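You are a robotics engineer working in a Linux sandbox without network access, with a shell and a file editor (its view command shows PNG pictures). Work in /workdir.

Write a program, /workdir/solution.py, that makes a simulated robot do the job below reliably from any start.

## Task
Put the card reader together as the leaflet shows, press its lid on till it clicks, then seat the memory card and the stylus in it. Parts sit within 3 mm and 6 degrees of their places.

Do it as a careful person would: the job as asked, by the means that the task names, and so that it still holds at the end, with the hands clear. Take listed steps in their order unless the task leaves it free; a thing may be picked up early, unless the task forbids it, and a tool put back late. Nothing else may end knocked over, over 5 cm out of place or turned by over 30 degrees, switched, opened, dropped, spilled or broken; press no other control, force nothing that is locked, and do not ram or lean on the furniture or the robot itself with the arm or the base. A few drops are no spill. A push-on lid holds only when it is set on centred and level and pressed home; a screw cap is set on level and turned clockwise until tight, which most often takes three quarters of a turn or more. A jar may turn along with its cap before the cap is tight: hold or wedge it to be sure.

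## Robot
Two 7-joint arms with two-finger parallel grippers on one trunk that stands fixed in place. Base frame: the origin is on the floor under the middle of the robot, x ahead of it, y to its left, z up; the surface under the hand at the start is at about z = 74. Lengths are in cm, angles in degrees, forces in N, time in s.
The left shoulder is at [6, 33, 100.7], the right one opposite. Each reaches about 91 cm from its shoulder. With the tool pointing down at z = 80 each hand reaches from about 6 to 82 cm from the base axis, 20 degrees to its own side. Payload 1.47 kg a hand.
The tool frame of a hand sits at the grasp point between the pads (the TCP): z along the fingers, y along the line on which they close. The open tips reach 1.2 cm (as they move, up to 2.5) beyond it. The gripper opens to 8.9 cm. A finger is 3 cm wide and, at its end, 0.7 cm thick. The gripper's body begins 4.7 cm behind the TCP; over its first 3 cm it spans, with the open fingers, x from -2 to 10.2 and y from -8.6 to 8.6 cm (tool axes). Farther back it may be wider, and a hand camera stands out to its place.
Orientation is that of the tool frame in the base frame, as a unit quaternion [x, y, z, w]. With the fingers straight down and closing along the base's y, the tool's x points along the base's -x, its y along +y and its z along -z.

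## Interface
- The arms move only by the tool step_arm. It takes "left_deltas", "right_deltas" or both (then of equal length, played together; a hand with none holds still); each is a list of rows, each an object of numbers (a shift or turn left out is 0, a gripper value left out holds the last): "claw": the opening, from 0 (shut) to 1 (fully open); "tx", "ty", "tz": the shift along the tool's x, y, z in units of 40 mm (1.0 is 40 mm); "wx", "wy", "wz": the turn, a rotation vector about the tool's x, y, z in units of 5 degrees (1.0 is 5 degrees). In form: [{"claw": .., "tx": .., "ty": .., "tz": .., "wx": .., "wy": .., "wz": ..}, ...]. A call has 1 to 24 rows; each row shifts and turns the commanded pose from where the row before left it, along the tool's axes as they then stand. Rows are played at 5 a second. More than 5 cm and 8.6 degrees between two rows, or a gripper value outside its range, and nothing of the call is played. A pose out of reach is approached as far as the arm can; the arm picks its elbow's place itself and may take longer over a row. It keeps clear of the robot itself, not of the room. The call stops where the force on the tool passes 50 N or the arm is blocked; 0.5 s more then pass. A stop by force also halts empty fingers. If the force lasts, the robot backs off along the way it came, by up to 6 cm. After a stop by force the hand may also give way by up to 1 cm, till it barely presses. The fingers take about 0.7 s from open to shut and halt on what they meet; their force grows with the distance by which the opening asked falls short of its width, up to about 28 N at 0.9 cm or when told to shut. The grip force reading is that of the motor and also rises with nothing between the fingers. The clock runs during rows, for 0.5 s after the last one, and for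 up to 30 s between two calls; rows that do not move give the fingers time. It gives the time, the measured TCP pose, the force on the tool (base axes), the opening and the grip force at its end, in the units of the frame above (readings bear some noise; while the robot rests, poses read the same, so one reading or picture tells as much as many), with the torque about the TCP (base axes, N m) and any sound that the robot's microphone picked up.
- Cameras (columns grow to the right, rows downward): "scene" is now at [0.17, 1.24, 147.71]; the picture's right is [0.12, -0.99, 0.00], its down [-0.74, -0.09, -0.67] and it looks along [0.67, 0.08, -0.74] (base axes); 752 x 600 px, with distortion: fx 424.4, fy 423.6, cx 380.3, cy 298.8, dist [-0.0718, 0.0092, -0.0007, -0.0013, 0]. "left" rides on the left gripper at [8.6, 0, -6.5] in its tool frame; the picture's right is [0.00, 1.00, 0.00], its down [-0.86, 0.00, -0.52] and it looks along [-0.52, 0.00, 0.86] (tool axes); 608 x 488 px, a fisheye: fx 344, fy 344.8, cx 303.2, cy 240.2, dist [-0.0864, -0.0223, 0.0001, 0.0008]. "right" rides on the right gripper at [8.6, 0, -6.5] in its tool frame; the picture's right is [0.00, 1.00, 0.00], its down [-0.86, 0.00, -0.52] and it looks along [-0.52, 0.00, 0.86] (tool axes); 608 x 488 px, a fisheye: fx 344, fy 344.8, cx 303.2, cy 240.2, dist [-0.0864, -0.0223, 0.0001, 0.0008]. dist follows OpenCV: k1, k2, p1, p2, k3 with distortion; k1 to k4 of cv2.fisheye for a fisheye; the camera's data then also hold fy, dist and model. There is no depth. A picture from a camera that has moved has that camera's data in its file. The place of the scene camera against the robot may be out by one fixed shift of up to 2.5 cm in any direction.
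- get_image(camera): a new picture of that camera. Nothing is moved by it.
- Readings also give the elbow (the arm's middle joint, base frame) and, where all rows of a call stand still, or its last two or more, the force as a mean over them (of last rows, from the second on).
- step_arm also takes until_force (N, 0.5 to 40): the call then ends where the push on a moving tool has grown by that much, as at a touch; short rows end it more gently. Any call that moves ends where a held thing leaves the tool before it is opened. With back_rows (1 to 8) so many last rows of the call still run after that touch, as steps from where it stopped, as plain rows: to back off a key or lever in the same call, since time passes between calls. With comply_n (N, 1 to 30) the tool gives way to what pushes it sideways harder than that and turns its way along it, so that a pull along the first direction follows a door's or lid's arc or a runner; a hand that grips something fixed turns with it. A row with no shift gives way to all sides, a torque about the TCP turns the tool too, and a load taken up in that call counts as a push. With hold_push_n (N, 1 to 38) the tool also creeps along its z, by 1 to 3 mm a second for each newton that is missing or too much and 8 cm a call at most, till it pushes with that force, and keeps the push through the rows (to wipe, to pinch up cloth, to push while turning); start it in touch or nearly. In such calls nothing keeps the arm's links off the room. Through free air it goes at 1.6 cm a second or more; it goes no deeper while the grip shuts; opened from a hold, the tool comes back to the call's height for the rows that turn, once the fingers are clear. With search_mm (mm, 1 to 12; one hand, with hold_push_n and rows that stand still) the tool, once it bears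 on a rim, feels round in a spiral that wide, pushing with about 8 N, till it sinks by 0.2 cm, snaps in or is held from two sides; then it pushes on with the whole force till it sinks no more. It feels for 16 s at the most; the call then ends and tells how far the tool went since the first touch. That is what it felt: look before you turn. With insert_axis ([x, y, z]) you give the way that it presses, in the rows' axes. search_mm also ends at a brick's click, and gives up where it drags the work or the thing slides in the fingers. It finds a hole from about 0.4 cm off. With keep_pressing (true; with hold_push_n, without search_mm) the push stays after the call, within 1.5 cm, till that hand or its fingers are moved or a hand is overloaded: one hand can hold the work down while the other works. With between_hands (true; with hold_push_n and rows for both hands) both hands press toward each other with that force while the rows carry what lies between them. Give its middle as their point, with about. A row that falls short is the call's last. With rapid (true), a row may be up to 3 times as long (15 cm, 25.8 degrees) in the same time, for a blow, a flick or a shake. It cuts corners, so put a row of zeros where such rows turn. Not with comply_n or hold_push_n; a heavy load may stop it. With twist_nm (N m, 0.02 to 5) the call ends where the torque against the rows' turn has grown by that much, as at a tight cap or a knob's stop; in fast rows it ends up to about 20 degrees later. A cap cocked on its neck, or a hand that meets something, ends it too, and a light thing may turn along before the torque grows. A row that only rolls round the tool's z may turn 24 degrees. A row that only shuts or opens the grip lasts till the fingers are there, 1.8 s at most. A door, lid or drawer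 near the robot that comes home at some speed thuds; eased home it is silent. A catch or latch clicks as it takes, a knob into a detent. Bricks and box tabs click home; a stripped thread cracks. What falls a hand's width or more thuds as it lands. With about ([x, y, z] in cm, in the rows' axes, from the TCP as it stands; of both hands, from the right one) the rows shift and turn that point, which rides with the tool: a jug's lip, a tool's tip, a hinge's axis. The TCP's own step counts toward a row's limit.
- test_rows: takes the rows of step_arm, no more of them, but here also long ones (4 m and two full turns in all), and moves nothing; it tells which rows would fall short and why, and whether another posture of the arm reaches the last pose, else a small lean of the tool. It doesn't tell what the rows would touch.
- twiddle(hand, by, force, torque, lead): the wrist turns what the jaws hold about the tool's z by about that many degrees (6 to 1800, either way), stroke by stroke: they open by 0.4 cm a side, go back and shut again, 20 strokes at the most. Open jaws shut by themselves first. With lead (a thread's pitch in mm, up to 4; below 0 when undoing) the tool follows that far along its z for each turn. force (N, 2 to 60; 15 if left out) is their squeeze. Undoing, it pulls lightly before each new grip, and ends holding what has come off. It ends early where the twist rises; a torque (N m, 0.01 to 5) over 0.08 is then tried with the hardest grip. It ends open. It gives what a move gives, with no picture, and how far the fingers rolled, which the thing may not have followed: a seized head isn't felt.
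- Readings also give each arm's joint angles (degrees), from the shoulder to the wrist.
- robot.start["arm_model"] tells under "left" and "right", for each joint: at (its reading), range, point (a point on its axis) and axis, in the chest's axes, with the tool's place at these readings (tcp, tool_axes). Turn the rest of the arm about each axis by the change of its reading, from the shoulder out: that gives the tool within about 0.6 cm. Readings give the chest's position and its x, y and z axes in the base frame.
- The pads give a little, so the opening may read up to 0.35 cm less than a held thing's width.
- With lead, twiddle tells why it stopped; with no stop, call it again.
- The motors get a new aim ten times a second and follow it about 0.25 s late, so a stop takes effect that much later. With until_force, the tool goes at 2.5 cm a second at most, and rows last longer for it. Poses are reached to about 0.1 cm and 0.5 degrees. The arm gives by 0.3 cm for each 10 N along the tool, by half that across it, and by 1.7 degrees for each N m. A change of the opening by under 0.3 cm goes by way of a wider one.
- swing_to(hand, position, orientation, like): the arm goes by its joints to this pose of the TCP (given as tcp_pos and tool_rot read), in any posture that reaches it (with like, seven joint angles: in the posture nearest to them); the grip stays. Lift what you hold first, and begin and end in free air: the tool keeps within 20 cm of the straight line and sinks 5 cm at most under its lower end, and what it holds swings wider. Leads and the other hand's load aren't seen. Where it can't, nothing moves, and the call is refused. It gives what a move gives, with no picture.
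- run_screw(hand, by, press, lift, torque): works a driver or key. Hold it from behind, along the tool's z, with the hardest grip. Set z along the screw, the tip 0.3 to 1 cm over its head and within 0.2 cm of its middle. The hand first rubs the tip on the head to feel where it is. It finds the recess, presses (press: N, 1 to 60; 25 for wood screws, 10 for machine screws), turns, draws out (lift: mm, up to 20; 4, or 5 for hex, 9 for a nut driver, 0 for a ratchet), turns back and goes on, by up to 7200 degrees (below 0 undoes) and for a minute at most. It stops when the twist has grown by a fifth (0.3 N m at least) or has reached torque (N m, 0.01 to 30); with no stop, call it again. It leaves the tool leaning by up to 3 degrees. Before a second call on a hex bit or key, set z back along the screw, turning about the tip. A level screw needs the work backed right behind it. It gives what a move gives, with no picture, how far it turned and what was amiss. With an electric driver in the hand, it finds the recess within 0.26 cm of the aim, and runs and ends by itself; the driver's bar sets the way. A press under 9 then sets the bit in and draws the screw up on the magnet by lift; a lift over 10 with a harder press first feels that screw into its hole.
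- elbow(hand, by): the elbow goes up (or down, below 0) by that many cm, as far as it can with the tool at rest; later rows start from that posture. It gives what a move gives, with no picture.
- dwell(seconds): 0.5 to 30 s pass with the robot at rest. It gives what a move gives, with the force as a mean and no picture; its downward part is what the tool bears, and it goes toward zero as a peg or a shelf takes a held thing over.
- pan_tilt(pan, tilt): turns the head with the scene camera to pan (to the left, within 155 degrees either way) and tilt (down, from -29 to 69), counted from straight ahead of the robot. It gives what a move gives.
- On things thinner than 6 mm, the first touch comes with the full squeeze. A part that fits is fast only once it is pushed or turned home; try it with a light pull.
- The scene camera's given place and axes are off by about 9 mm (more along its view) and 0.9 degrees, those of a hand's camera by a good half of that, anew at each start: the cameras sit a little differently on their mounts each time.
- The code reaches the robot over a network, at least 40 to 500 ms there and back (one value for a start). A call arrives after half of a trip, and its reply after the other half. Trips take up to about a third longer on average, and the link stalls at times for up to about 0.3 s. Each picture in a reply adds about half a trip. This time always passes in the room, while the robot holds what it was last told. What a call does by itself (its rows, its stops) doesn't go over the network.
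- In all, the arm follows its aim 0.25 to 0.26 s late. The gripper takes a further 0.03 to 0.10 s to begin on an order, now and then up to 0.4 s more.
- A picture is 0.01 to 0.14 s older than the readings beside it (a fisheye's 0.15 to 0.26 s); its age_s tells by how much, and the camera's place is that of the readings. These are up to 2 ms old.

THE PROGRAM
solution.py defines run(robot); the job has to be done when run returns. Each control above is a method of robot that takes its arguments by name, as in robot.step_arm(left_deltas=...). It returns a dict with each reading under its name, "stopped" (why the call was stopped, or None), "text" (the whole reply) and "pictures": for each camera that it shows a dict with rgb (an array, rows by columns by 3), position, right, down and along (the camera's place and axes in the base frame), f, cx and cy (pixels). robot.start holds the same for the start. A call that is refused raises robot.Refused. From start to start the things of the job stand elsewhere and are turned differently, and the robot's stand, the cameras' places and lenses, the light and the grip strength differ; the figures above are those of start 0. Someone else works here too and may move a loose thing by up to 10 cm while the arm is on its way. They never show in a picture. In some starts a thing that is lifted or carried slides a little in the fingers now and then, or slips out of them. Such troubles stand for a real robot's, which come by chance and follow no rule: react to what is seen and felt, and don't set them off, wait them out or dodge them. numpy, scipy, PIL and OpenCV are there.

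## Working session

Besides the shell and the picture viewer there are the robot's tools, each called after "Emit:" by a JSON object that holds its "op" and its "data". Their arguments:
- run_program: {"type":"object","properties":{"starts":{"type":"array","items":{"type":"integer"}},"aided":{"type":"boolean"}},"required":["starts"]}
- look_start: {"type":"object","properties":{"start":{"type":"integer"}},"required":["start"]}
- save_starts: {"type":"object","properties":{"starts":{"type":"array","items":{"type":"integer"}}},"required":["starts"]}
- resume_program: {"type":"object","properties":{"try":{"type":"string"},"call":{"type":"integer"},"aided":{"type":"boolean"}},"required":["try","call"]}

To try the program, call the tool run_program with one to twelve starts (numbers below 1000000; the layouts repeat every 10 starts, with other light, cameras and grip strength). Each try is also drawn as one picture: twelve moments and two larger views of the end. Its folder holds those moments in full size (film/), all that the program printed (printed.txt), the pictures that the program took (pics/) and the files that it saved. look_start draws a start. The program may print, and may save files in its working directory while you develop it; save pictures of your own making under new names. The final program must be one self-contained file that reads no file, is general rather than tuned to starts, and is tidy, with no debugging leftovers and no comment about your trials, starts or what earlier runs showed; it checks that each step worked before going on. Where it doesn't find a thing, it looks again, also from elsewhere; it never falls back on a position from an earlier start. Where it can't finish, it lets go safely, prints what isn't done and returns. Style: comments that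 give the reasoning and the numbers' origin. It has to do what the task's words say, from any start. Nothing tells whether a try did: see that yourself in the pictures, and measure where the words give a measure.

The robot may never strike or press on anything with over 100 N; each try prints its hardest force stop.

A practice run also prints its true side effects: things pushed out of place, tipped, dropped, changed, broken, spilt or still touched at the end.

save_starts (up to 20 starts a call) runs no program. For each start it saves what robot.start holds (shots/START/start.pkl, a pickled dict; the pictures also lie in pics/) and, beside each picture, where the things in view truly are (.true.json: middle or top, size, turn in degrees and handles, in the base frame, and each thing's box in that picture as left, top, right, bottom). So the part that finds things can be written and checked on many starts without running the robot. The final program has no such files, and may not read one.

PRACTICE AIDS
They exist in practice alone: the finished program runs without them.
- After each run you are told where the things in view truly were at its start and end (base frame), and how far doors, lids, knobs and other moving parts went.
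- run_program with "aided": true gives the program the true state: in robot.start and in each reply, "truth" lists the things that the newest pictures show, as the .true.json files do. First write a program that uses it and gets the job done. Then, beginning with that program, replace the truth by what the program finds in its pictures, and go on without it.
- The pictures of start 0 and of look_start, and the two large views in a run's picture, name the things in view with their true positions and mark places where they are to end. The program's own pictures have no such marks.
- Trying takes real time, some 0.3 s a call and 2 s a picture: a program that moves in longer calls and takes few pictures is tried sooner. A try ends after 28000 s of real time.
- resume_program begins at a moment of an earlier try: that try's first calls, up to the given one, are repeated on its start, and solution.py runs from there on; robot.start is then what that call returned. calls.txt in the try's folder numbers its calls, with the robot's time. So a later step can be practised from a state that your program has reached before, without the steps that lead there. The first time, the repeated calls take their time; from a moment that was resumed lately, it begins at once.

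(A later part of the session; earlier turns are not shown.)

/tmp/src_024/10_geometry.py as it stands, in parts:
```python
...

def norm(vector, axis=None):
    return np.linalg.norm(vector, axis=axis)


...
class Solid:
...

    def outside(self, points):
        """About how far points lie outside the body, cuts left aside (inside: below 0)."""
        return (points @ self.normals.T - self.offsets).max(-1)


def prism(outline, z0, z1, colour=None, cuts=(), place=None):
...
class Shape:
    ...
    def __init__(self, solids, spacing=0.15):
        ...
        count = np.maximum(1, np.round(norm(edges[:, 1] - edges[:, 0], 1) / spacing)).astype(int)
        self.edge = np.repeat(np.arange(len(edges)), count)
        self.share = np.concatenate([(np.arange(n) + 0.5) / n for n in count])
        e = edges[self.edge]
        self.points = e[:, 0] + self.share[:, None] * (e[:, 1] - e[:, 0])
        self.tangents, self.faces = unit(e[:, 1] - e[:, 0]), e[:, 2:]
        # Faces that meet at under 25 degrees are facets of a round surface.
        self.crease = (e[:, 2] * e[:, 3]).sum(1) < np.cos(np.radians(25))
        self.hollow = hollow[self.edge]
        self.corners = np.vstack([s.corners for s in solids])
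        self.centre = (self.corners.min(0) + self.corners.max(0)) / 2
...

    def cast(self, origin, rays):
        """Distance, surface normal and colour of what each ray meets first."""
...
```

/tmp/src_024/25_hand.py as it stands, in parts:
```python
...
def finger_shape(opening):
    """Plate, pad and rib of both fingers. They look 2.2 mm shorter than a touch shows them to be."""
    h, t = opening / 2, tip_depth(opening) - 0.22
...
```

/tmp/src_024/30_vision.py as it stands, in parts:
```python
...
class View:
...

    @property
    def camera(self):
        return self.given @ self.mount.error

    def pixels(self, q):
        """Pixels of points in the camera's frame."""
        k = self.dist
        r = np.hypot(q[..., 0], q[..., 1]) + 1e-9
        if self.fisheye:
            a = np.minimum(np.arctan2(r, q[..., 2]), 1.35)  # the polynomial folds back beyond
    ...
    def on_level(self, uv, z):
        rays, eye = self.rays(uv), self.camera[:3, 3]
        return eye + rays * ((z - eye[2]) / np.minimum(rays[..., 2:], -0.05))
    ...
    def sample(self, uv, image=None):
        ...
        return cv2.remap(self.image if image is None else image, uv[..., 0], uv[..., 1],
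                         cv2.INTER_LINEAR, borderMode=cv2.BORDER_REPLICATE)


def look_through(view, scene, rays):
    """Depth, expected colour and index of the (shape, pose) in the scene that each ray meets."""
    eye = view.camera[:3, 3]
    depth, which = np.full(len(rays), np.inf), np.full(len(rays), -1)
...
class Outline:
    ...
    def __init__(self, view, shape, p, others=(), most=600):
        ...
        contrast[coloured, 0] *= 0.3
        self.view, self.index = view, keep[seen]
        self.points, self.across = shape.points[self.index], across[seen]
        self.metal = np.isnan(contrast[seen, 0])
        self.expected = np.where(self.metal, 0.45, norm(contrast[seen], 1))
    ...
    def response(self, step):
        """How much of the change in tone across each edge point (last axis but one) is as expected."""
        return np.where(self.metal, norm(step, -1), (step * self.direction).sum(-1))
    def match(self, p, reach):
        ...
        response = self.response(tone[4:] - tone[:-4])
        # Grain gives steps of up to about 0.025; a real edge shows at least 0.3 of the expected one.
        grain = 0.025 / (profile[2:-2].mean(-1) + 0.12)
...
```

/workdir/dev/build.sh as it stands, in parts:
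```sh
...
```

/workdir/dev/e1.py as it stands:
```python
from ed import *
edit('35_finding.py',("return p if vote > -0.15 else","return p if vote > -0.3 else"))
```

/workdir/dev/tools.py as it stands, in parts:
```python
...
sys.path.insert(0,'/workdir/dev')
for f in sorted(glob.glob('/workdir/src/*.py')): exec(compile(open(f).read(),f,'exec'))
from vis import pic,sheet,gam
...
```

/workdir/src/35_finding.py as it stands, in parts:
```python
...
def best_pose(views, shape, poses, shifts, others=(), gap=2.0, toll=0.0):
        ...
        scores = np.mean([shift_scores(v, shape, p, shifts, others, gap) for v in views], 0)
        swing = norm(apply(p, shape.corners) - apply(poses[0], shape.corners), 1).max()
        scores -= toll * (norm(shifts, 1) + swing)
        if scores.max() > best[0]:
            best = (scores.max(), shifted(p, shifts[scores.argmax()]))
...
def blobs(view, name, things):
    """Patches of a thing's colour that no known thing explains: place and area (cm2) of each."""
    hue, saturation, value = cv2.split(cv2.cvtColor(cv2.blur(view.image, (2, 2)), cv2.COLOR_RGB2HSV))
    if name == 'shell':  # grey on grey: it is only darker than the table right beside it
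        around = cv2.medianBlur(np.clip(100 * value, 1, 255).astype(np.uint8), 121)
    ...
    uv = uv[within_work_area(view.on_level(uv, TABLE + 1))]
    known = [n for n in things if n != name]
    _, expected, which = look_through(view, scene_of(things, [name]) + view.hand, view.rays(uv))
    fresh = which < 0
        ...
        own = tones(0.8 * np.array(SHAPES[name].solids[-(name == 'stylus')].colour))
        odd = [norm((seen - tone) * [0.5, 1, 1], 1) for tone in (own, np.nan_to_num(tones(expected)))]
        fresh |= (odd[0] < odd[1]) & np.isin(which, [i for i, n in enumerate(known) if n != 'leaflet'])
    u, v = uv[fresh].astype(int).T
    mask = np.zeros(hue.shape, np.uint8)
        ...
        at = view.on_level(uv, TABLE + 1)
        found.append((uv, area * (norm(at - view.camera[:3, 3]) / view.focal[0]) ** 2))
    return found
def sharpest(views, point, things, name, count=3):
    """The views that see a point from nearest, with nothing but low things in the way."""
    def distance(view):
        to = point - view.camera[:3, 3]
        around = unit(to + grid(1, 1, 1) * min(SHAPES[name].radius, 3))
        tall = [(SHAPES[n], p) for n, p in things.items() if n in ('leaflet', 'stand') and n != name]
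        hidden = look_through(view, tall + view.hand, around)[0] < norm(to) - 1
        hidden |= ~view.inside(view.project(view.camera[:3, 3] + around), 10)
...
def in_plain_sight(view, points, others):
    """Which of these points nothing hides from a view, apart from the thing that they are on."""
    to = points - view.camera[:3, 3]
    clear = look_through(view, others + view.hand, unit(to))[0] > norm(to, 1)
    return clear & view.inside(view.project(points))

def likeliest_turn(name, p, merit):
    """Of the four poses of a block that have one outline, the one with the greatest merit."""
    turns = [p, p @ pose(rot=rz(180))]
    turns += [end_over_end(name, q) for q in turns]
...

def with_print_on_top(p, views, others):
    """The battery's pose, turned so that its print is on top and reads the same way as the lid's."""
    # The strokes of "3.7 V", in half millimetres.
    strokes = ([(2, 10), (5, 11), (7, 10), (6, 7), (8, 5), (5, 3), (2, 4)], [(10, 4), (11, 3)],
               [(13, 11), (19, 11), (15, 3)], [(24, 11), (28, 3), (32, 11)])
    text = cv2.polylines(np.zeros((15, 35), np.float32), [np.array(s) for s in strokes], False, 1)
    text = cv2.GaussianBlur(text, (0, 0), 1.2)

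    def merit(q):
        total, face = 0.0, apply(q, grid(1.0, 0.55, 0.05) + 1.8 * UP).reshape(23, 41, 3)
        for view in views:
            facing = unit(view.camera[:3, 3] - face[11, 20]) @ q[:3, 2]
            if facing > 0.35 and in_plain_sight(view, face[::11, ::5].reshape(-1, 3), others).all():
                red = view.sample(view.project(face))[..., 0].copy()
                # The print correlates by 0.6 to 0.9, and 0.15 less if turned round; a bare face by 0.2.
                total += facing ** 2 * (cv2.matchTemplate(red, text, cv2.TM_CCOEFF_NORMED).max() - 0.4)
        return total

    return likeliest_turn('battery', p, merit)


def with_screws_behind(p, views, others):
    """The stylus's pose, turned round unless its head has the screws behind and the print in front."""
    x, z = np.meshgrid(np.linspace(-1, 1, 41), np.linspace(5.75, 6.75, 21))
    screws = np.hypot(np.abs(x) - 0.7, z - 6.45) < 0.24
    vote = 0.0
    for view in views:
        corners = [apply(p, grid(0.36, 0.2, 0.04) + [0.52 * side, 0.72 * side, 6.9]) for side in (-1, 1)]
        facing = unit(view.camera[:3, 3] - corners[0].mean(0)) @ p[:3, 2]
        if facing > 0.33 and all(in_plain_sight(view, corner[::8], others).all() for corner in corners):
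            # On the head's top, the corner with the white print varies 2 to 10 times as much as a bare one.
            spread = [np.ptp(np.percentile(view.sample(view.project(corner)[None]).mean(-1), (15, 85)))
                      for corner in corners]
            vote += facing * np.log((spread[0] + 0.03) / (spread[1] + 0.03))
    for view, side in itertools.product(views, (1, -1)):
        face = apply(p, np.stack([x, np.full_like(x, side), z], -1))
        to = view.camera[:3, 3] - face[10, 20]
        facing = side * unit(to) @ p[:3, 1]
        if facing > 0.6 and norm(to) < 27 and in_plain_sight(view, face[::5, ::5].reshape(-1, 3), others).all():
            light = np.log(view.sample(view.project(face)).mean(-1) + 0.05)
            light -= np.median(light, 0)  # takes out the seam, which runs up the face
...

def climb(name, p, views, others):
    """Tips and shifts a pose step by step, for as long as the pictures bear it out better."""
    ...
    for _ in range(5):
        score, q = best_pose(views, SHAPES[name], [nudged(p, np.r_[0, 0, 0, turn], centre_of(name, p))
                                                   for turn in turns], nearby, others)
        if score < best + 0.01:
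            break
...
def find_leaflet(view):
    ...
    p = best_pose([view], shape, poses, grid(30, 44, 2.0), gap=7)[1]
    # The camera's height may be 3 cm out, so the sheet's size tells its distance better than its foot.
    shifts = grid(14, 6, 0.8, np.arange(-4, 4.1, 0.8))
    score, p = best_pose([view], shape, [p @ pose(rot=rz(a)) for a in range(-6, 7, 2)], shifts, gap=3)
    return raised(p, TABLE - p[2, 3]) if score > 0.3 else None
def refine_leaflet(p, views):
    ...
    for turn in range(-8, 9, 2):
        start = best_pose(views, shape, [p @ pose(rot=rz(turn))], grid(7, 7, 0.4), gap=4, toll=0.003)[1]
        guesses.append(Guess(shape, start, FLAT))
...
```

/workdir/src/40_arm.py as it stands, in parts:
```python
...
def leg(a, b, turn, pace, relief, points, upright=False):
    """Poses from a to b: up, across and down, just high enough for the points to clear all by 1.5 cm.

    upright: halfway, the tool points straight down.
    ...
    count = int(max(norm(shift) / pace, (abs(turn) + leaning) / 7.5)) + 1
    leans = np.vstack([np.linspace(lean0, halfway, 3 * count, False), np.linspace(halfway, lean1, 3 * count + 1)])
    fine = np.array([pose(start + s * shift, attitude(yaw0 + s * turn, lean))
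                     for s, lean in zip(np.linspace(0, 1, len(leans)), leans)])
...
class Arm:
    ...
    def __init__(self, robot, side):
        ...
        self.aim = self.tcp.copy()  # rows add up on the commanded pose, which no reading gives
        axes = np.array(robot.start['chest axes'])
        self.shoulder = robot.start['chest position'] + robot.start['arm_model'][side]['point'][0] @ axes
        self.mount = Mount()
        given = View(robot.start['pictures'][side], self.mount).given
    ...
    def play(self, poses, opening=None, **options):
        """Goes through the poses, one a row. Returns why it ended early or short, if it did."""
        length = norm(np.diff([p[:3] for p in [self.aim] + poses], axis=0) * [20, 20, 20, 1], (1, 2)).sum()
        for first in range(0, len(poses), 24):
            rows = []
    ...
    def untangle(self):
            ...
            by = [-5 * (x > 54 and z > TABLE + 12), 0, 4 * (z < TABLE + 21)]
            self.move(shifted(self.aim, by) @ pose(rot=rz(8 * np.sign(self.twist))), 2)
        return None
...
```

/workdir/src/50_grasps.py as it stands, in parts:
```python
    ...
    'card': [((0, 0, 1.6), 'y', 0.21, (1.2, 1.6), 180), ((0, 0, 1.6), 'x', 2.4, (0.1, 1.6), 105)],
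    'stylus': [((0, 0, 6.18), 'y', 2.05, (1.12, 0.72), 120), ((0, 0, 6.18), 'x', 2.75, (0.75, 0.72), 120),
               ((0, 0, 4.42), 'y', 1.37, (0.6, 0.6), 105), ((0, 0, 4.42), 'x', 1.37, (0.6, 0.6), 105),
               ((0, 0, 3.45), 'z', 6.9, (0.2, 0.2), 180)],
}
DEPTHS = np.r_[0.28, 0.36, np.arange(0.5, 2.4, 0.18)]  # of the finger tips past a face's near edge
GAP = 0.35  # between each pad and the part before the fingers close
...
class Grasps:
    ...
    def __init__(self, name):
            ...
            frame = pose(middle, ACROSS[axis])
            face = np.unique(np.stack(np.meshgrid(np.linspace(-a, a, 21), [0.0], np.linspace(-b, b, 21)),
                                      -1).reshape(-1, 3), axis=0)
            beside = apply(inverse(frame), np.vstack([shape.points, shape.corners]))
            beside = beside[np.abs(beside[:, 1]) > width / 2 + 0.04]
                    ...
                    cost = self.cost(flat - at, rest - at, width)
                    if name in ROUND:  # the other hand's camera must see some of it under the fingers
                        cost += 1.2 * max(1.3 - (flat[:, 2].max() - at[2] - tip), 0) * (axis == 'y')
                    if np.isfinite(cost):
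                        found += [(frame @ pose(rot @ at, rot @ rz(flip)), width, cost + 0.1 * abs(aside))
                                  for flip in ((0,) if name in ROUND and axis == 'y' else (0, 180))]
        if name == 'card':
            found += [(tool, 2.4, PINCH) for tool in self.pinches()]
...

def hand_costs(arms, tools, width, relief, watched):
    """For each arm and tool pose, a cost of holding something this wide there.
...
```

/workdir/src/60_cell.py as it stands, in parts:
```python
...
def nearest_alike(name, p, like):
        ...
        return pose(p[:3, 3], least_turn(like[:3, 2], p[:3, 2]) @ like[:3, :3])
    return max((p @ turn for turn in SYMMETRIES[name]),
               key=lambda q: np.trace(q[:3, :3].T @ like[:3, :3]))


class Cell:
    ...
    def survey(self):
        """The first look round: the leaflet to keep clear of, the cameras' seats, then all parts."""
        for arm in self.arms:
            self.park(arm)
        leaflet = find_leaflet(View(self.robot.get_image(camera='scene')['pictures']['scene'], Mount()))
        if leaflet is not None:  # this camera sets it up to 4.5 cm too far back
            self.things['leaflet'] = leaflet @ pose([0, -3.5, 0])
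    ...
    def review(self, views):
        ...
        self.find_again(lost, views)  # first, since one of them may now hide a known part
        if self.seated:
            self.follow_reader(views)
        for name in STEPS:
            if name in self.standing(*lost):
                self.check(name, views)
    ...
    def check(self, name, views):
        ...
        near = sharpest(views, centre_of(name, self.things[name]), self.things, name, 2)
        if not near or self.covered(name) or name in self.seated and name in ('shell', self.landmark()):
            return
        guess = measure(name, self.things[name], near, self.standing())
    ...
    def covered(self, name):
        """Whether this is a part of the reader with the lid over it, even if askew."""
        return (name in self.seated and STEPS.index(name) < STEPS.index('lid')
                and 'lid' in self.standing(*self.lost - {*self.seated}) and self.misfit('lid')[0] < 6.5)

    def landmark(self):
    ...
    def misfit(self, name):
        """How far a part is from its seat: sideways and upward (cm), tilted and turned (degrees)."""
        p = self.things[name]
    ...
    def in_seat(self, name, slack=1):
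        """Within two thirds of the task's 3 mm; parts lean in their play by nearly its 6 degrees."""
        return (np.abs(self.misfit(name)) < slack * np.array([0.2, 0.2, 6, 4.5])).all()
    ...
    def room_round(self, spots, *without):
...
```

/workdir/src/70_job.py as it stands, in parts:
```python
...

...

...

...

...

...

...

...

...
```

```bash
cd /workdir/dev; python - <<'E'
from ed import *
import re,glob
edit('10_geometry.py',
('''def norm(vector, axis=None):''','''def yawed(p, angle):
    """A pose turned about its own z axis."""
    return p @ pose(rot=rz(angle))


def norm(vector, axis=None):'''),
('''        self.edge = np.repeat(np.arange(len(edges)), count)
        self.share = np.concatenate([(np.arange(n) + 0.5) / n for n in count])
        e = edges[self.edge]
        self.points = e[:, 0] + self.share[:, None] * (e[:, 1] - e[:, 0])
''','''        share = np.concatenate([(np.arange(n) + 0.5) / n for n in count])
        e, self.hollow = np.repeat(edges, count, 0), np.repeat(hollow, count)
        self.points = e[:, 0] + share[:, None] * (e[:, 1] - e[:, 0])
'''),
('''        self.hollow = hollow[self.edge]
''',''),
('''    def cast(self, origin, rays):''','''    def apart(self, a, b):
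        """How far the shape's corners move, at most, from one pose to another."""
        return norm(apply(a, self.corners) - apply(b, self.corners), 1).max()

    def cast(self, origin, rays):'''),
('''
    def outside(self, points):
        """About how far points lie outside the body, cuts left aside (inside: below 0)."""
        return (points @ self.normals.T - self.offsets).max(-1)
''',''))
edit('25_hand.py',
('''"""Plate, pad and rib of both fingers. They look 2.2 mm shorter than a touch shows them to be."""''',
 '''"""Plate, pad and rib of both fingers. They look 2.2 mm shorter than a touch shows."""'''))
edit('30_vision.py',
('''    def pixels(self, q):''','''    @property
    def eye(self):
        return self.camera[:3, 3]

    def facing(self, point, normal):
        """How squarely it sees a face: 1 from straight in front, -1 from behind."""
        return unit(self.eye - point) @ normal

    def pixels(self, q):'''),
('''                         cv2.INTER_LINEAR, borderMode=cv2.BORDER_REPLICATE)
''','''                         cv2.INTER_LINEAR, borderMode=cv2.BORDER_REPLICATE)

    def colours_at(self, points):
        """The colours at a row or a table of points in the base frame."""
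        return self.sample(self.project(points.reshape(-1, *points.shape[-2:])))
'''),
('''        self.view, self.index = view, keep[seen]
        self.points, self.across = shape.points[self.index], across[seen]
''','''        self.view, self.points, self.across = view, shape.points[keep[seen]], across[seen]
'''),
('''"""How much of the change in tone across each edge point (last axis but one) is as expected."""''',
 '''"""How much of the change in tone across each edge point is of the expected kind."""'''),
('''# Grain gives steps of up to about 0.025; a real edge shows at least 0.3 of the expected one.''',
 '''# Grain gives steps of up to about 0.025; a real edge shows 0.3 or more of the expected one.'''))
edit('35_finding.py',
('''        swing = norm(apply(p, shape.corners) - apply(poses[0], shape.corners), 1).max()
        scores -= toll * (norm(shifts, 1) + swing)
''','''        scores -= toll * (norm(shifts, 1) + shape.apart(p, poses[0]))
'''),
('''    hue, saturation, value = cv2.split(cv2.cvtColor(cv2.blur(view.image, (2, 2)), cv2.COLOR_RGB2HSV))
''','''    smooth = cv2.blur(view.image, (2, 2))
    hue, saturation, value = cv2.split(cv2.cvtColor(smooth, cv2.COLOR_RGB2HSV))
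'''),
('''    known = [n for n in things if n != name]
''',''),
('''        odd = [norm((seen - tone) * [0.5, 1, 1], 1) for tone in (own, np.nan_to_num(tones(expected)))]
        fresh |= (odd[0] < odd[1]) & np.isin(which, [i for i, n in enumerate(known) if n != 'leaflet'])
''','''        theirs = np.nan_to_num(tones(expected))
        odd = [norm((seen - tone) * [0.5, 1, 1], 1) for tone in (own, theirs)]
        plain = np.flatnonzero([other != 'leaflet' for other in things if other != name])
        fresh |= (odd[0] < odd[1]) & np.isin(which, plain)
'''),
('''    def distance(view):
''','''    tall = [(SHAPES[n], things[n]) for n in ('leaflet', 'stand') if n in things and n != name]

    def distance(view):
'''),
('''        tall = [(SHAPES[n], p) for n, p in things.items() if n in ('leaflet', 'stand') and n != name]
''',''),
('''    to = points - view.camera[:3, 3]
    clear = look_through(view, others + view.hand, unit(to))[0] > norm(to, 1)
''','''    points = points.reshape(-1, 3)
    to = points - view.eye
    clear = look_through(view, others + view.hand, unit(to))[0] > norm(to, 1)
'''))
between('35_finding.py','def with_print_on_top(','def climb(','''def with_print_on_top(p, views, others):
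    """The battery's pose, with its print on top and reading the same way as the lid's."""
    # The strokes of "3.7 V", in half millimetres.
    strokes = ([(2, 10), (5, 11), (7, 10), (6, 7), (8, 5), (5, 3), (2, 4)], [(10, 4), (11, 3)],
               [(13, 11), (19, 11), (15, 3)], [(24, 11), (28, 3), (32, 11)])
    text = cv2.polylines(np.zeros((15, 35), np.float32), [np.array(s) for s in strokes], False, 1)
    text = cv2.GaussianBlur(text, (0, 0), 1.2)

    def merit(q):
        total, face = 0.0, apply(q, grid(1.0, 0.55, 0.05, [1.8])).reshape(23, 41, 3)
        for view in views:
            facing = view.facing(face[11, 20], q[:3, 2])
            if facing > 0.35 and in_plain_sight(view, face[::11, ::5], others).all():
                red = view.colours_at(face)[..., 0].copy()
                # The print correlates by 0.6 to 0.9 (0.15 less if reversed), a bare face by 0.2.
                likeness = cv2.matchTemplate(red, text, cv2.TM_CCOEFF_NORMED).max()
                total += facing ** 2 * (likeness - 0.4)
        return total

    return likeliest_turn('battery', p, merit)


def with_screws_behind(p, views, others):
    """The stylus's pose, with the screws of its head behind and the print on its top in front."""
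    vote = 0.0
    corners = [apply(p, grid(0.36, 0.2, 0.04) + [0.52 * s, 0.72 * s, 6.9]) for s in (-1, 1)]
    for view in views:
        facing = view.facing(corners[0].mean(0), p[:3, 2])
        if facing > 0.33 and in_plain_sight(view, np.array(corners)[:, ::8], others).all():
            # The corner with the white print varies 2 to 10 times as much as a bare one.
            spread = [np.ptp(np.percentile(view.colours_at(corner).mean(-1), (15, 85)))
                      for corner in corners]
            vote += facing * np.log((spread[0] + 0.03) / (spread[1] + 0.03))
    x, z = np.meshgrid(np.linspace(-1, 1, 41), np.linspace(5.75, 6.75, 21))
    screws = np.hypot(np.abs(x) - 0.7, z - 6.45) < 0.24
    for view, side in itertools.product(views, (1, -1)):
        face = apply(p, np.stack([x, np.full_like(x, side), z], -1))
        facing, near = view.facing(face[10, 20], side * p[:3, 1]), norm(view.eye - p[:3, 3]) < 99
        if facing > 0.6 and near and in_plain_sight(view, face[::5, ::5], others).all():
            light = np.log(view.colours_at(face).mean(-1) + 0.05)
            light -= np.median(light, 0)  # takes out the seam, which runs up the face
            marks = (cv2.GaussianBlur(light, (0, 0), 1) - cv2.GaussianBlur(light, (0, 0), 4)) ** 2
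            # Screws stand out against the rest of the face by a factor of 3 to 9, grain by under 2.
            ratio = np.sqrt(marks[screws].mean() / (np.median(marks) + 1e-4))
            vote += side * facing * np.log(ratio / 2.1)
    return p if vote > -0.3 else yawed(p, 180)


def with_bore_at_foot(p, views, others):
    """The button's pose, with its bore, and the seam 5.5 mm from that end, at its foot."""
    def unevenness(q):
        end = apply(q, grid(0.27, 0.27, 0.045, [2.2]))
        light = [view.colours_at(end)[..., 0] for view in views
                 if view.facing(q[:3, 3], q[:3, 2]) > 0.5
                 and in_plain_sight(view, end[::6], others).all()]
        return min((patch.std() / patch.mean() for patch in light), default=0)

    def seam(q):
        strength = []
        for view in views:
            eye = apply(inverse(q), view.eye)
            around = np.radians(heading(eye) + np.linspace(-45, 45, 19))
            z, around = np.meshgrid(np.linspace(0.3, 0.8, 21), around, indexing='ij')
            points = apply(q, np.stack([0.64 * np.cos(around), 0.64 * np.sin(around), z], -1))
            seen = in_plain_sight(view, points[10], others)
            if seen.mean() > 0.5:
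                light = view.colours_at(points)[:, seen, 0]
                # A line 1 mm darker or lighter than both its sides, within 1.5 mm of its place.
                ridge = 2 * light[4:-4] - light[:-8] - light[8:]
                strength.append(np.abs(ridge / light[4:-4]).mean(1).max() / norm(eye))
        return sum(strength)

    other = end_over_end('button', p)
    if abs(p[2, 2]) < 0.7:
        return other if seam(other) > 1.1 * seam(p) else p
    upright, upside_down = sorted((p, other), key=lambda q: -q[2, 2])
    # The plain end is even within 3 %; with the bore in it, it varies by about 10 %.
    return upside_down if unevenness(upright) > 0.065 else upright


def with_label_in_front(p, views, others):
    """The card's pose, with its label at the top in front and its contacts at the foot behind."""
    x, z = np.meshgrid(np.linspace(-0.85, 0.85, 35), np.linspace(0.25, 0.6, 4))

    def merit(q):
        total = 0.0
        for view in views:
            facing = view.facing(centre_of('card', q), q[:3, 1])
            ends = [apply(q, np.stack([x, np.full_like(x, 0.1 * np.sign(facing)), h], -1))
                    for h in (z, 3.2 - z)]
            seen = [in_plain_sight(view, end[:, ::4], others).mean() for end in ends]
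            foot, top = (view.colours_at(end) for end in ends)
            if facing < -0.2 and seen[1] > 0.9:
                # The share of yellow is about 0.7 on the bare card and 0.1 on the label.
                total -= facing * (0.4 - np.median(tones(top)[..., 2]))
            elif facing > 0.5 and min(seen) > 0.9:
                stripes = [np.diff(tones(end)[..., 0], axis=1).std() for end in (foot, top)]
                total += facing * 0.1 * np.clip(np.log(stripes[0] / stripes[1]), -1, 1)
        return total

    return likeliest_turn('card', p, merit)


def identify(name, view, uv, views, things):
    """The best fit of a thing to a blob, over all the ways in which it may lie there."""
    shape, others = SHAPES[name], scene_of(things, [name])
    views = sharpest(views, view.on_level(uv, TABLE + 1), things, name)
    leeway = 0.25 + 0.35 * shape.radius
    starts = []
    # Of two rests with the same outline, one will do: the marks tell them apart afterwards.
    distinct = {'stylus': 2, 'battery': 3, 'button': 2, 'card': 2}.get(name)
    for rest in RESTS[name][:distinct] + PROPPED.get(name, []):
        # Turn in steps that move the thing's ends by half a centimetre.
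        yaws = np.arange(0, 360, min(30, np.degrees(0.5 / shape.radius)))
        if name in HOLDERS or name == 'battery' or name in ROUND:
            yaws = yaws[yaws < (1 if name in ROUND and abs(rest[2, 2]) > 0.5 else 180)]
        # The stylus's blob is its head.
        mark = [0, 0, 5.7] if name == 'stylus' else shape.centre
        poses = [resting(name, rz(yaw) @ rest, [0, 0]) for yaw in yaws]
        poses = [shifted(p, view.on_level(uv, apply(p, mark)[2]) - apply(p, mark)) for p in poses]
        starts.append(best_pose([view], shape, poses, grid(leeway, leeway, 0.22), others))
    fits = []
    for score, p in starts:
        if score < 0.75 * max(s for s, _ in starts) or not views:
            continue
        if name not in HOLDERS:
            # It may lie on something: try it higher up along the line of sight, and tipped.
            ray = view.eye - centre_of(name, p)
            higher = np.outer(np.arange(0, 4, 0.15), ray / ray[2])
            p = climb(name, best_pose(views, shape, [p], higher, others)[1], views, others)
        fits.append(measure_with_marks(name, p, views, things))
    return max(fits, key=lambda g: g.agreement, default=None)


''')
edit('35_finding.py',
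('''        facing, near = view.facing(face[10, 20], side * p[:3, 1]), norm(view.eye - p[:3, 3]) < 99
''','''        facing = view.facing(face[10, 20], side * p[:3, 1])
        near = norm(view.eye - face[10, 20]) < 27  # farther off, a screw is under 6 pixels wide
'''),
('''        score, q = best_pose(views, SHAPES[name], [nudged(p, np.r_[0, 0, 0, turn], centre_of(name, p))
                                                   for turn in turns], nearby, others)
''','''        tipped = [nudged(p, np.r_[0, 0, 0, turn], centre_of(name, p)) for turn in turns]
        score, q = best_pose(views, SHAPES[name], tipped, nearby, others)
'''),
('''    # The camera's height may be 3 cm out, so the sheet's size tells its distance better than its foot.
''','''    # The camera's height may be 3 cm out, so the sheet's size tells its distance, not its foot.
'''),
('''[p @ pose(rot=rz(a)) for a in range(-6, 7, 2)]''','''[yawed(p, a) for a in range(-6, 7, 2)]'''),
('''[p @ pose(rot=rz(turn))]''','''[yawed(p, turn)]'''),
('''[p, p @ pose(rot=rz(180))]''','''[p, yawed(p, 180)]'''))
edit('40_arm.py',
('''"""Poses from a to b: up, across and down, just high enough for the points to clear all by 1.5 cm.
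''','''"""Poses from a to b: up, across and down, so that the points clear all by 1.5 cm.
'''),
('''    leans = np.vstack([np.linspace(lean0, halfway, 3 * count, False), np.linspace(halfway, lean1, 3 * count + 1)])
''','''    leans = np.vstack([np.linspace(lean0, halfway, 3 * count, endpoint=False),
                       np.linspace(halfway, lean1, 3 * count + 1)])
'''),
('''        axes = np.array(robot.start['chest axes'])
        self.shoulder = robot.start['chest position'] + robot.start['arm_model'][side]['point'][0] @ axes
''','''        chest = pose(robot.start['chest position'], np.transpose(robot.start['chest axes']))
        self.shoulder = apply(chest, robot.start['arm_model'][side]['point'][0])
'''),
('''        length = norm(np.diff([p[:3] for p in [self.aim] + poses], axis=0) * [20, 20, 20, 1], (1, 2)).sum()
''','''        steps = np.diff([p[:3] for p in [self.aim] + poses], axis=0)
        length = norm(steps * [20, 20, 20, 1], (1, 2)).sum()  # turns count at a lever of 20 cm
'''),
('''shifted(self.aim, by) @ pose(rot=rz(8 * np.sign(self.twist)))''','''yawed(shifted(self.aim, by), 8 * np.sign(self.twist))'''))
edit('50_grasps.py',
('''    'stylus': [((0, 0, 6.18), 'y', 2.05, (1.12, 0.72), 120), ((0, 0, 6.18), 'x', 2.75, (0.75, 0.72), 120),
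               ((0, 0, 4.42), 'y', 1.37, (0.6, 0.6), 105), ((0, 0, 4.42), 'x', 1.37, (0.6, 0.6), 105),
''','''    'stylus': [((0, 0, 6.18), 'y', 2.05, (1.12, 0.72), 120),
               ((0, 0, 6.18), 'x', 2.75, (0.75, 0.72), 120),
               ((0, 0, 4.42), 'y', 1.37, (0.6, 0.6), 105),
               ((0, 0, 4.42), 'x', 1.37, (0.6, 0.6), 105),
'''),
('''            face = np.unique(np.stack(np.meshgrid(np.linspace(-a, a, 21), [0.0], np.linspace(-b, b, 21)),
                                      -1).reshape(-1, 3), axis=0)
''','''            face = np.unique(grid(1, 0, 0.1, np.linspace(-1, 1, 21)) * [a, 0, b], axis=0)
            flips = (0,) if name in ROUND and axis == 'y' else (0, 180)
'''),
('''                    if name in ROUND:  # the other hand's camera must see some of it under the fingers
                        cost += 1.2 * max(1.3 - (flat[:, 2].max() - at[2] - tip), 0) * (axis == 'y')
                    if np.isfinite(cost):
                        found += [(frame @ pose(rot @ at, rot @ rz(flip)), width, cost + 0.1 * abs(aside))
                                  for flip in ((0,) if name in ROUND and axis == 'y' else (0, 180))]
''','''                    cost += 0.1 * abs(aside)
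                    if name in ROUND and axis == 'y':
                        # The other hand's camera must see some of it under the fingers.
                        cost += 1.2 * max(1.3 - (flat[:, 2].max() - at[2] - tip), 0)
                    if np.isfinite(cost):
                        tool = frame @ pose(rot @ at, rot)
                        found += [(yawed(tool, flip), width, cost) for flip in flips]
'''))
edit('60_cell.py',
('''    return max((p @ turn for turn in SYMMETRIES[name]),
               key=lambda q: np.trace(q[:3, :3].T @ like[:3, :3]))
''','''    return p
'''),
('''"""The first look round: the leaflet to keep clear of, the cameras' seats, then all parts."""''',
 '''"""The first look round: the leaflet to keep clear of, the cameras' seats, the parts."""'''),
('''        leaflet = find_leaflet(View(self.robot.get_image(camera='scene')['pictures']['scene'], Mount()))
''','''        scene = self.robot.get_image(camera='scene')['pictures']['scene']
        leaflet = find_leaflet(View(scene, Mount()))
'''),
('''        if not near or self.covered(name) or name in self.seated and name in ('shell', self.landmark()):
''','''        followed = name in self.seated and name in ('shell', self.landmark())
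        if not near or followed or self.covered(name):
'''),
('''        return (name in self.seated and STEPS.index(name) < STEPS.index('lid')
                and 'lid' in self.standing(*self.lost - {*self.seated}) and self.misfit('lid')[0] < 6.5)
''','''        if name not in self.seated or STEPS.index(name) >= STEPS.index('lid'):
            return False
        return 'lid' in self.standing(*self.lost - {*self.seated}) and self.misfit('lid')[0] < 6.5
'''),
('''"""How far a part is from its seat: sideways and upward (cm), tilted and turned (degrees)."""''',
 '''"""How far a part is from its seat: sideways, upward (cm), tilted, turned (degrees)."""'''),
('''"""Within two thirds of the task's 3 mm; parts lean in their play by nearly its 6 degrees."""''',
 '''"""Within two thirds of the task's 3 mm; parts lean in their play by nearly 6 degrees."""'''),
('''        points = np.vstack([apply(p, shape.points[::5]) for shape, p in scene_of(self.standing(*without))])
''','''        scene = scene_of(self.standing(*without))
        points = np.vstack([apply(p, shape.points[::5]) for shape, p in scene])
'''))
edit('70_job.py',
('''"""Pictures from over a grasp and from two sides of it, for a part's height and its marks."""''',
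 '''"""Pictures from over a grasp and from two sides of it, for a part's height and marks."""'''),
('''            spots = np.array([raised(above @ pose(by), up) for up in (0, 2, 4, 7, 10) for by in sides])
''','''            spots = np.array([raised(above @ pose(by), up)
                              for up in (0, 2, 4, 7, 10) for by in sides])
'''),
('''        others = scene_of(self.standing(name))
        start = best_pose(views, SHAPES[name], [planned], grid(1.2, 1.2, 0.08), others, toll=0.05)[1]
''','''        shape, others = SHAPES[name], scene_of(self.standing(name))
        start = best_pose(views, shape, [planned], grid(1.2, 1.2, 0.08), others, toll=0.05)[1]
'''),
('''        if norm(apply(found, SHAPES[name].corners) - apply(planned, SHAPES[name].corners), 1).max() > 0.7:
''','''        if shape.apart(found, planned) > 0.7:  # too much for the room that the plan left
'''),
('''        stopped = arm.move(target, 0.3, until_force=TOUCH + 1) or arm.settle(target, until_force=TOUCH + 1)
''','''        stopped = (arm.move(target, 0.3, until_force=TOUCH + 1)
                   or arm.settle(target, until_force=TOUCH + 1))
'''),
('''"""Sets the idle hand's camera to look aslant at points, clear of the holder's way to a pose.
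''','''"""Sets the idle hand's camera to look aslant at points, clear of the holder's way to tool.
'''),
('''        """Where the held part is. Between flat pads it can slide, pivot about their axis, or sit askew.

        Mostly it does none of these, and little of it is in sight. So each of them in turn
        is believed only where it accounts for more edges: the more trust in the grip, the more.
''','''        """Where the held part is.

        Between flat pads it can slide, pivot about their axis, or sit askew. Mostly it does
        none of these, and little of it is in sight. So each of them in turn is believed only
        where it accounts for more edges: the more trust in the grip, the more it takes.
'''),
('''[was @ pose(rot=rz(a)) for a in (0, -3, 3)]''','''[yawed(was, a) for a in (0, -3, 3)]'''),
('''                start = best_pose(views, shape, turns, grid(0.7, 0.7, 0.07, heights), others, 1.5, 0.1)[1]
''','''                shifts = grid(0.7, 0.7, 0.07, heights)
                start = best_pose(views, shape, turns, shifts, others, 1.5, toll=0.1)[1]
'''),
('''        return {n: Guess(SHAPES[n], raised(self.things[n], found[2, 3] - was[2, 3]), slack) for n in names}
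''','''        rise = found[2, 3] - was[2, 3]
        return {n: Guess(SHAPES[n], raised(self.things[n], rise), slack) for n in names}
'''),
('''        tool, relief = raised(self.target(arm), SLIDES_HOME.get(arm.load[0], 0))[None], self.relief()
        points = np.vstack(hand_points(arm.width, arm.width))
        stretch, _, twist, _ = posture(arm.shoulder, tool[0])
        return stretch < 64.4 and abs(twist) < 165 and relief.room(relief.bare, tool, points)[0] > -0.15
''','''        tool, relief = raised(self.target(arm), SLIDES_HOME.get(arm.load[0], 0)), self.relief()
        room = relief.room(relief.bare, tool[None], np.vstack(hand_points(arm.width, arm.width)))[0]
        stretch, _, twist, _ = posture(arm.shoulder, tool)
        return stretch < 64.4 and abs(twist) < 165 and room > -0.15
'''),
('''            cost += (np.degrees(np.arccos(unit(point - eyes) @ home[:3, :3] @ FREE_SIGHT)) / 28) ** 2
''','''            cost += (angle_between(point - eyes, home[:3, :3] @ FREE_SIGHT) / 28) ** 2
'''),
('''        for doubt, trust in ((0.08, 1.0), (0.15, 0.3)):  # after a miss, it has likely slid in the fingers
''','''        # After a miss, it has likely slid in the fingers.
        for doubt, trust in ((0.08, 1.0), (0.15, 0.3)):
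'''),
('''        angles = np.linspace(0, turn, int(abs(turn) / 6) + 2)
        arm.play([pose(held[:3, 3], rz(a) @ held[:3, :3]) @ inverse(in_hand) for a in np.r_[angles, turn]])
''','''        angles = np.r_[np.linspace(0, turn, int(abs(turn) / 6) + 2), turn]
        arm.play([pose(held[:3, 3], rz(a) @ held[:3, :3]) @ inverse(in_hand) for a in angles])
'''),
('''"""Looks with both cameras whether a part, let go of, is in its seat and the rest still are."""''',
 '''"""Looks whether a part that was let go of is in its seat, and the rest still are."""'''),
('''        seat = nearest_alike(name, self.seat(name), self.things[name])
        shifts = grid(0.3, 0.3, 0.1, np.arange(-0.3, 1.0, 0.1))
        start = best_pose(views, SHAPES[name], [self.things[name], seat], shifts, others, 1.5, 0.05)[1]
''','''        poses = [self.things[name], nearest_alike(name, self.seat(name), self.things[name])]
        shifts = grid(0.3, 0.3, 0.1, np.arange(-0.3, 1.0, 0.1))
        start = best_pose(views, SHAPES[name], poses, shifts, others, 1.5, toll=0.05)[1]
'''),
('''"""Level and at its height, the lid lies round the shell's rim, and tells where the reader is."""''',
 '''"""Level and at its height, the lid lies round the rim, and tells where the reader is."""'''),
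('''"""Presses on the lid with the tips of both fingers, one over each long wall, till it clicks."""''',
 '''"""Presses on the lid with a finger tip over each long wall, till it clicks."""'''),
('''        arm.play(line(arm.aim, raised(tool, 1), 0.4, 3) + line(raised(tool, 1), raised(tool, -1), 0.15),
                 until_force=TOUCH)
''','''        over, under = raised(tool, 1), raised(tool, -1)
        arm.play(line(arm.aim, over, 0.4, 3) + line(over, under, 0.15), until_force=TOUCH)
'''),
('''        goals = np.array([rest @ turn for rest in rests_at(name, spot) for turn in SYMMETRIES[name]])
''','''        goals = np.vstack([rest @ np.array(SYMMETRIES[name]) for rest in rests_at(name, spot)])
'''),
('''[(self.seat(name) @ pose(rot=rz(yaw)), 3 * bool(yaw)) for yaw in range(0, 360, 30)]''','''[(yawed(self.seat(name), yaw), 3 * bool(yaw)) for yaw in range(0, 360, 30)]'''),
('''            spot = self.free_spot(WORK_SPOT, 12, name)
            return [(pose(spot, rz(yaw)), 0) for yaw in (0, 180)]
''','''            return [(pose(self.work_spot(), rz(yaw)), 0) for yaw in (0, 180)]
'''),
('''    def spare_spot(self, name):
''','''    def work_spot(self):
        """Where the shell is, or is to go: with 12 cm round it for the hands."""
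        return self.things['shell'][:3, 3] if self.seated else self.free_spot(WORK_SPOT, 12, 'shell')

    def spare_spot(self, name):
'''),
('''        work = self.things['shell'][:2, 3] if self.seated else self.free_spot(WORK_SPOT, 12, 'shell')
''','''        work = self.work_spot()
'''),
('''"""Draws a part that the fingers can't get round into the open, with their shut tips on its top."""''',
 '''"""Draws a part that the fingers can't get round into the open, with their tips on it."""'''),
('''            tools.append(pose(top - tips[tips[:, 2] < tips[:, 2].min() + 0.01].mean(0), attitude(yaw, lean)))
''','''            lowest = tips[tips[:, 2] < tips[:, 2].min() + 0.01].mean(0)
            tools.append(pose(top - lowest, attitude(yaw, lean)))
'''),
('''                costs = sum(hand_costs(self.arms, step @ tools, 0, relief, False) for step in way[::2])
''','''                costs = sum(hand_costs(self.arms, step @ tools, 0, relief) for step in way[::2])
'''),
('''                gain -= 8 * (name in ROUND) * abs(np.cross(p[:3, 2], rz(bearing)[0])[2])  # it would roll off
''','''                if name in ROUND:  # drawn across its axis, it would roll off
                    gain -= 8 * abs(np.cross(p[:3, 2], rz(bearing)[0])[2])
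'''),
('''arm.width, self.relief(), False)[0]''','''arm.width, self.relief())[0]'''),
('''        # Short of its catches the lid stands 1 to 2 mm high.
        if self.inspect(name, arm) and (name != 'lid' or self.clicked() or self.misfit(name)[1] < 0.05):
            self.seated.append(name)
''','''        if not self.inspect(name, arm):
            return
        # Short of its catches the lid stands 1 to 2 mm high.
        if name != 'lid' or self.clicked() or self.misfit(name)[1] < 0.05:
            self.seated.append(name)
'''),
('''        for part in (self.landmark(), name, *(part for part in STEPS if not self.vain_searches[part])):
''','''        for part in [self.landmark(), name] + [n for n in STEPS if not self.vain_searches[n]]:
'''),
('''        strays = [part for part in self.neighbours('shell', 0.1) if part not in self.seated + [name]]
''','''        # What has fallen into the shell has to come out first.
        strays = [n for n in self.neighbours('shell', 0.1) if n not in self.seated + [name]]
'''))
edit('50_grasps.py',('def hand_costs(arms, tools, width, relief, watched):','def hand_costs(arms, tools, width, relief, watched=False):'))
for f in glob.glob('/workdir/src/*.py'):
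    s=open(f).read()
    s=s.replace('view.camera[:3, 3]','view.eye').replace('self.rays(uv), self.camera[:3, 3]','self.rays(uv), self.eye')
    open(f,'w').write(s)
E
cd /workdir; awk '{ if (length($0)>100) print FILENAME":"FNR":"$0 }' src/*.py | sed 's/^src\///'; grep -n 'outside(\|\.index\b\|camera\[:3, 3\]' src/*.py; dev/build.sh; python - <<'E'
import ast,re,collections
s=open('/workdir/solution.py').read(); t=ast.parse(s)
names=collections.Counter(re.findall(r'[A-Za-z_][A-Za-z_0-9]*',s))
for n in ast.walk(t):
    if isinstance(n,(ast.FunctionDef,ast.ClassDef)) and names[n.name]<2 and n.name!='run': print('unused',n.name)
    if isinstance(n,ast.Name) and isinstance(n.ctx,ast.Store) and names[n.id]<2: print('unused var',n.id,n.lineno)
    if isinstance(n,ast.Attribute) and isinstance(n.ctx,ast.Store) and len(re.findall(r'\.'+n.attr+r'\b',s))<2: print('unused attr',n.attr,n.lineno)
for f in ast.walk(t):
    if isinstance(f,ast.FunctionDef):
        st={n.id for n in ast.walk(f) if isinstance(n,ast.Name) and isinstance(n.ctx,ast.Store)}|{a.arg for a in f.args.args}
        ld={n.id for n in ast.walk(f) if isinstance(n,ast.Name) and isinstance(n.ctx,ast.Load)}
        if st-ld-{'_','self'}: print(f.name,st-ld-{'_','self'})
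E
```

```text
70_job.py:425:        return self.things['shell'][:3, 3] if self.seated else self.free_spot(WORK_SPOT, 12, 'shell')
src/30_vision.py:48:        return self.camera[:3, 3]
src/30_vision.py:246:                    first = 6 * (len(guesses) + mounts.index(view.mount))
src/60_cell.py:37:        return self.arms[1 - self.arms.index(arm)]
src/60_cell.py:153:        if name not in self.seated or STEPS.index(name) >= STEPS.index('lid'):
fit {'total'}
```

```bash
cd /workdir/dev; python - <<'E'
from ed import *
edit('70_job.py',('''        return self.things['shell'][:3, 3] if self.seated else self.free_spot(WORK_SPOT, 12, 'shell')
''','''        if self.seated:
            return self.things['shell'][:3, 3]
        return self.free_spot(WORK_SPOT, 12, 'shell')
'''))
E
cd /workdir; cat /tmp/src_024/*.py > /tmp/oldsol.py; cat src/*.py > /tmp/newsol.py; OMP_NUM_THREADS=1 python - <<'E'
import sys
sys.path[:0]=['dev','/tmp']
import oldsol as O, newsol as N
import numpy as np
for n in O.FACES:
    a,b=O.Grasps(n),N.Grasps(n)
    print(n,len(a.costs),len(b.costs),len(a.costs)==len(b.costs) and (np.abs(a.costs-b.costs).max(),np.abs(a.poses-b.poses).max()))
from logs import *
V,C=load('024_start73')
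ks=sorted(V.keys())
def conv(M,v):
    g=v.given
    w=M.View(dict(rgb=v.rgb,right=g[:3,0],down=g[:3,1],along=g[:3,2],position=g[:3,3],f=v.focal[0],fy=v.focal[1],cx=v.middle[0],cy=v.middle[1],dist=v.dist,model='fisheye'),M.Mount(v.mount.error))
    w.hand=v.hand; return w
first=[V[n] for n in ks[:8]]; th=V[ks[9]].things
for name in ('battery','button','card','stylus','sleeve'):
    r=[M.find(name,[conv(M,v) for v in first],{k:p for k,p in th.items() if k!=name}) for M in (O,N)]
    print(name,r[0].agreement,r[1].agreement,np.abs(r[0].pose-r[1].pose).max())
E
```

```text
shell 328 328 (np.float64(9.769962616701378e-15), np.float64(0.0))
board 914 914 (np.float64(0.16059859644808228), np.float64(0.0))
battery 18936 18936 (np.float64(0.09582154285424016), np.float64(2.465190328815662e-32))
sleeve 2910 2910 (np.float64(0.170068027210883), np.float64(0.0))
button 2966 2966 (np.float64(5.329070518200751e-15), np.float64(0.0))
pipe 2898 2898 (np.float64(1.7763568394002505e-15), np.float64(0.0))
lid 1718 1718 (np.float64(5.329070518200751e-15), np.float64(0.0))
card 9818 9822 False
stylus 10668 10668 (np.float64(7.105427357601002e-15), np.float64(2.465190328815662e-32))
battery 0.3273693904288892 0.3273693904288892 0.0
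button 0.41794611537083903 0.41794611537083903 0.0
card 0.5652899843120981 0.5652899843120981 0.0
stylus 0.3750295179574065 0.3750295179574065 0.0
sleeve 0.3959588692945594 0.3959588692945594 0.0
```

```bash
cd /workdir; dev/build.sh dev/debug.py; cp -r src /tmp/src_025; tail -5 solution.py
```

```text
def run(robot):
    t = time.time()
    try: (globals().get('experiment') or _run)(Tap(robot))
    except Exception: print(traceback.format_exc())
    finally: _print('calls', JOB[0].robot.n, 'real %.0f' % (time.time() - t), 'cpu %.0f' % time.process_time()); dump()
```

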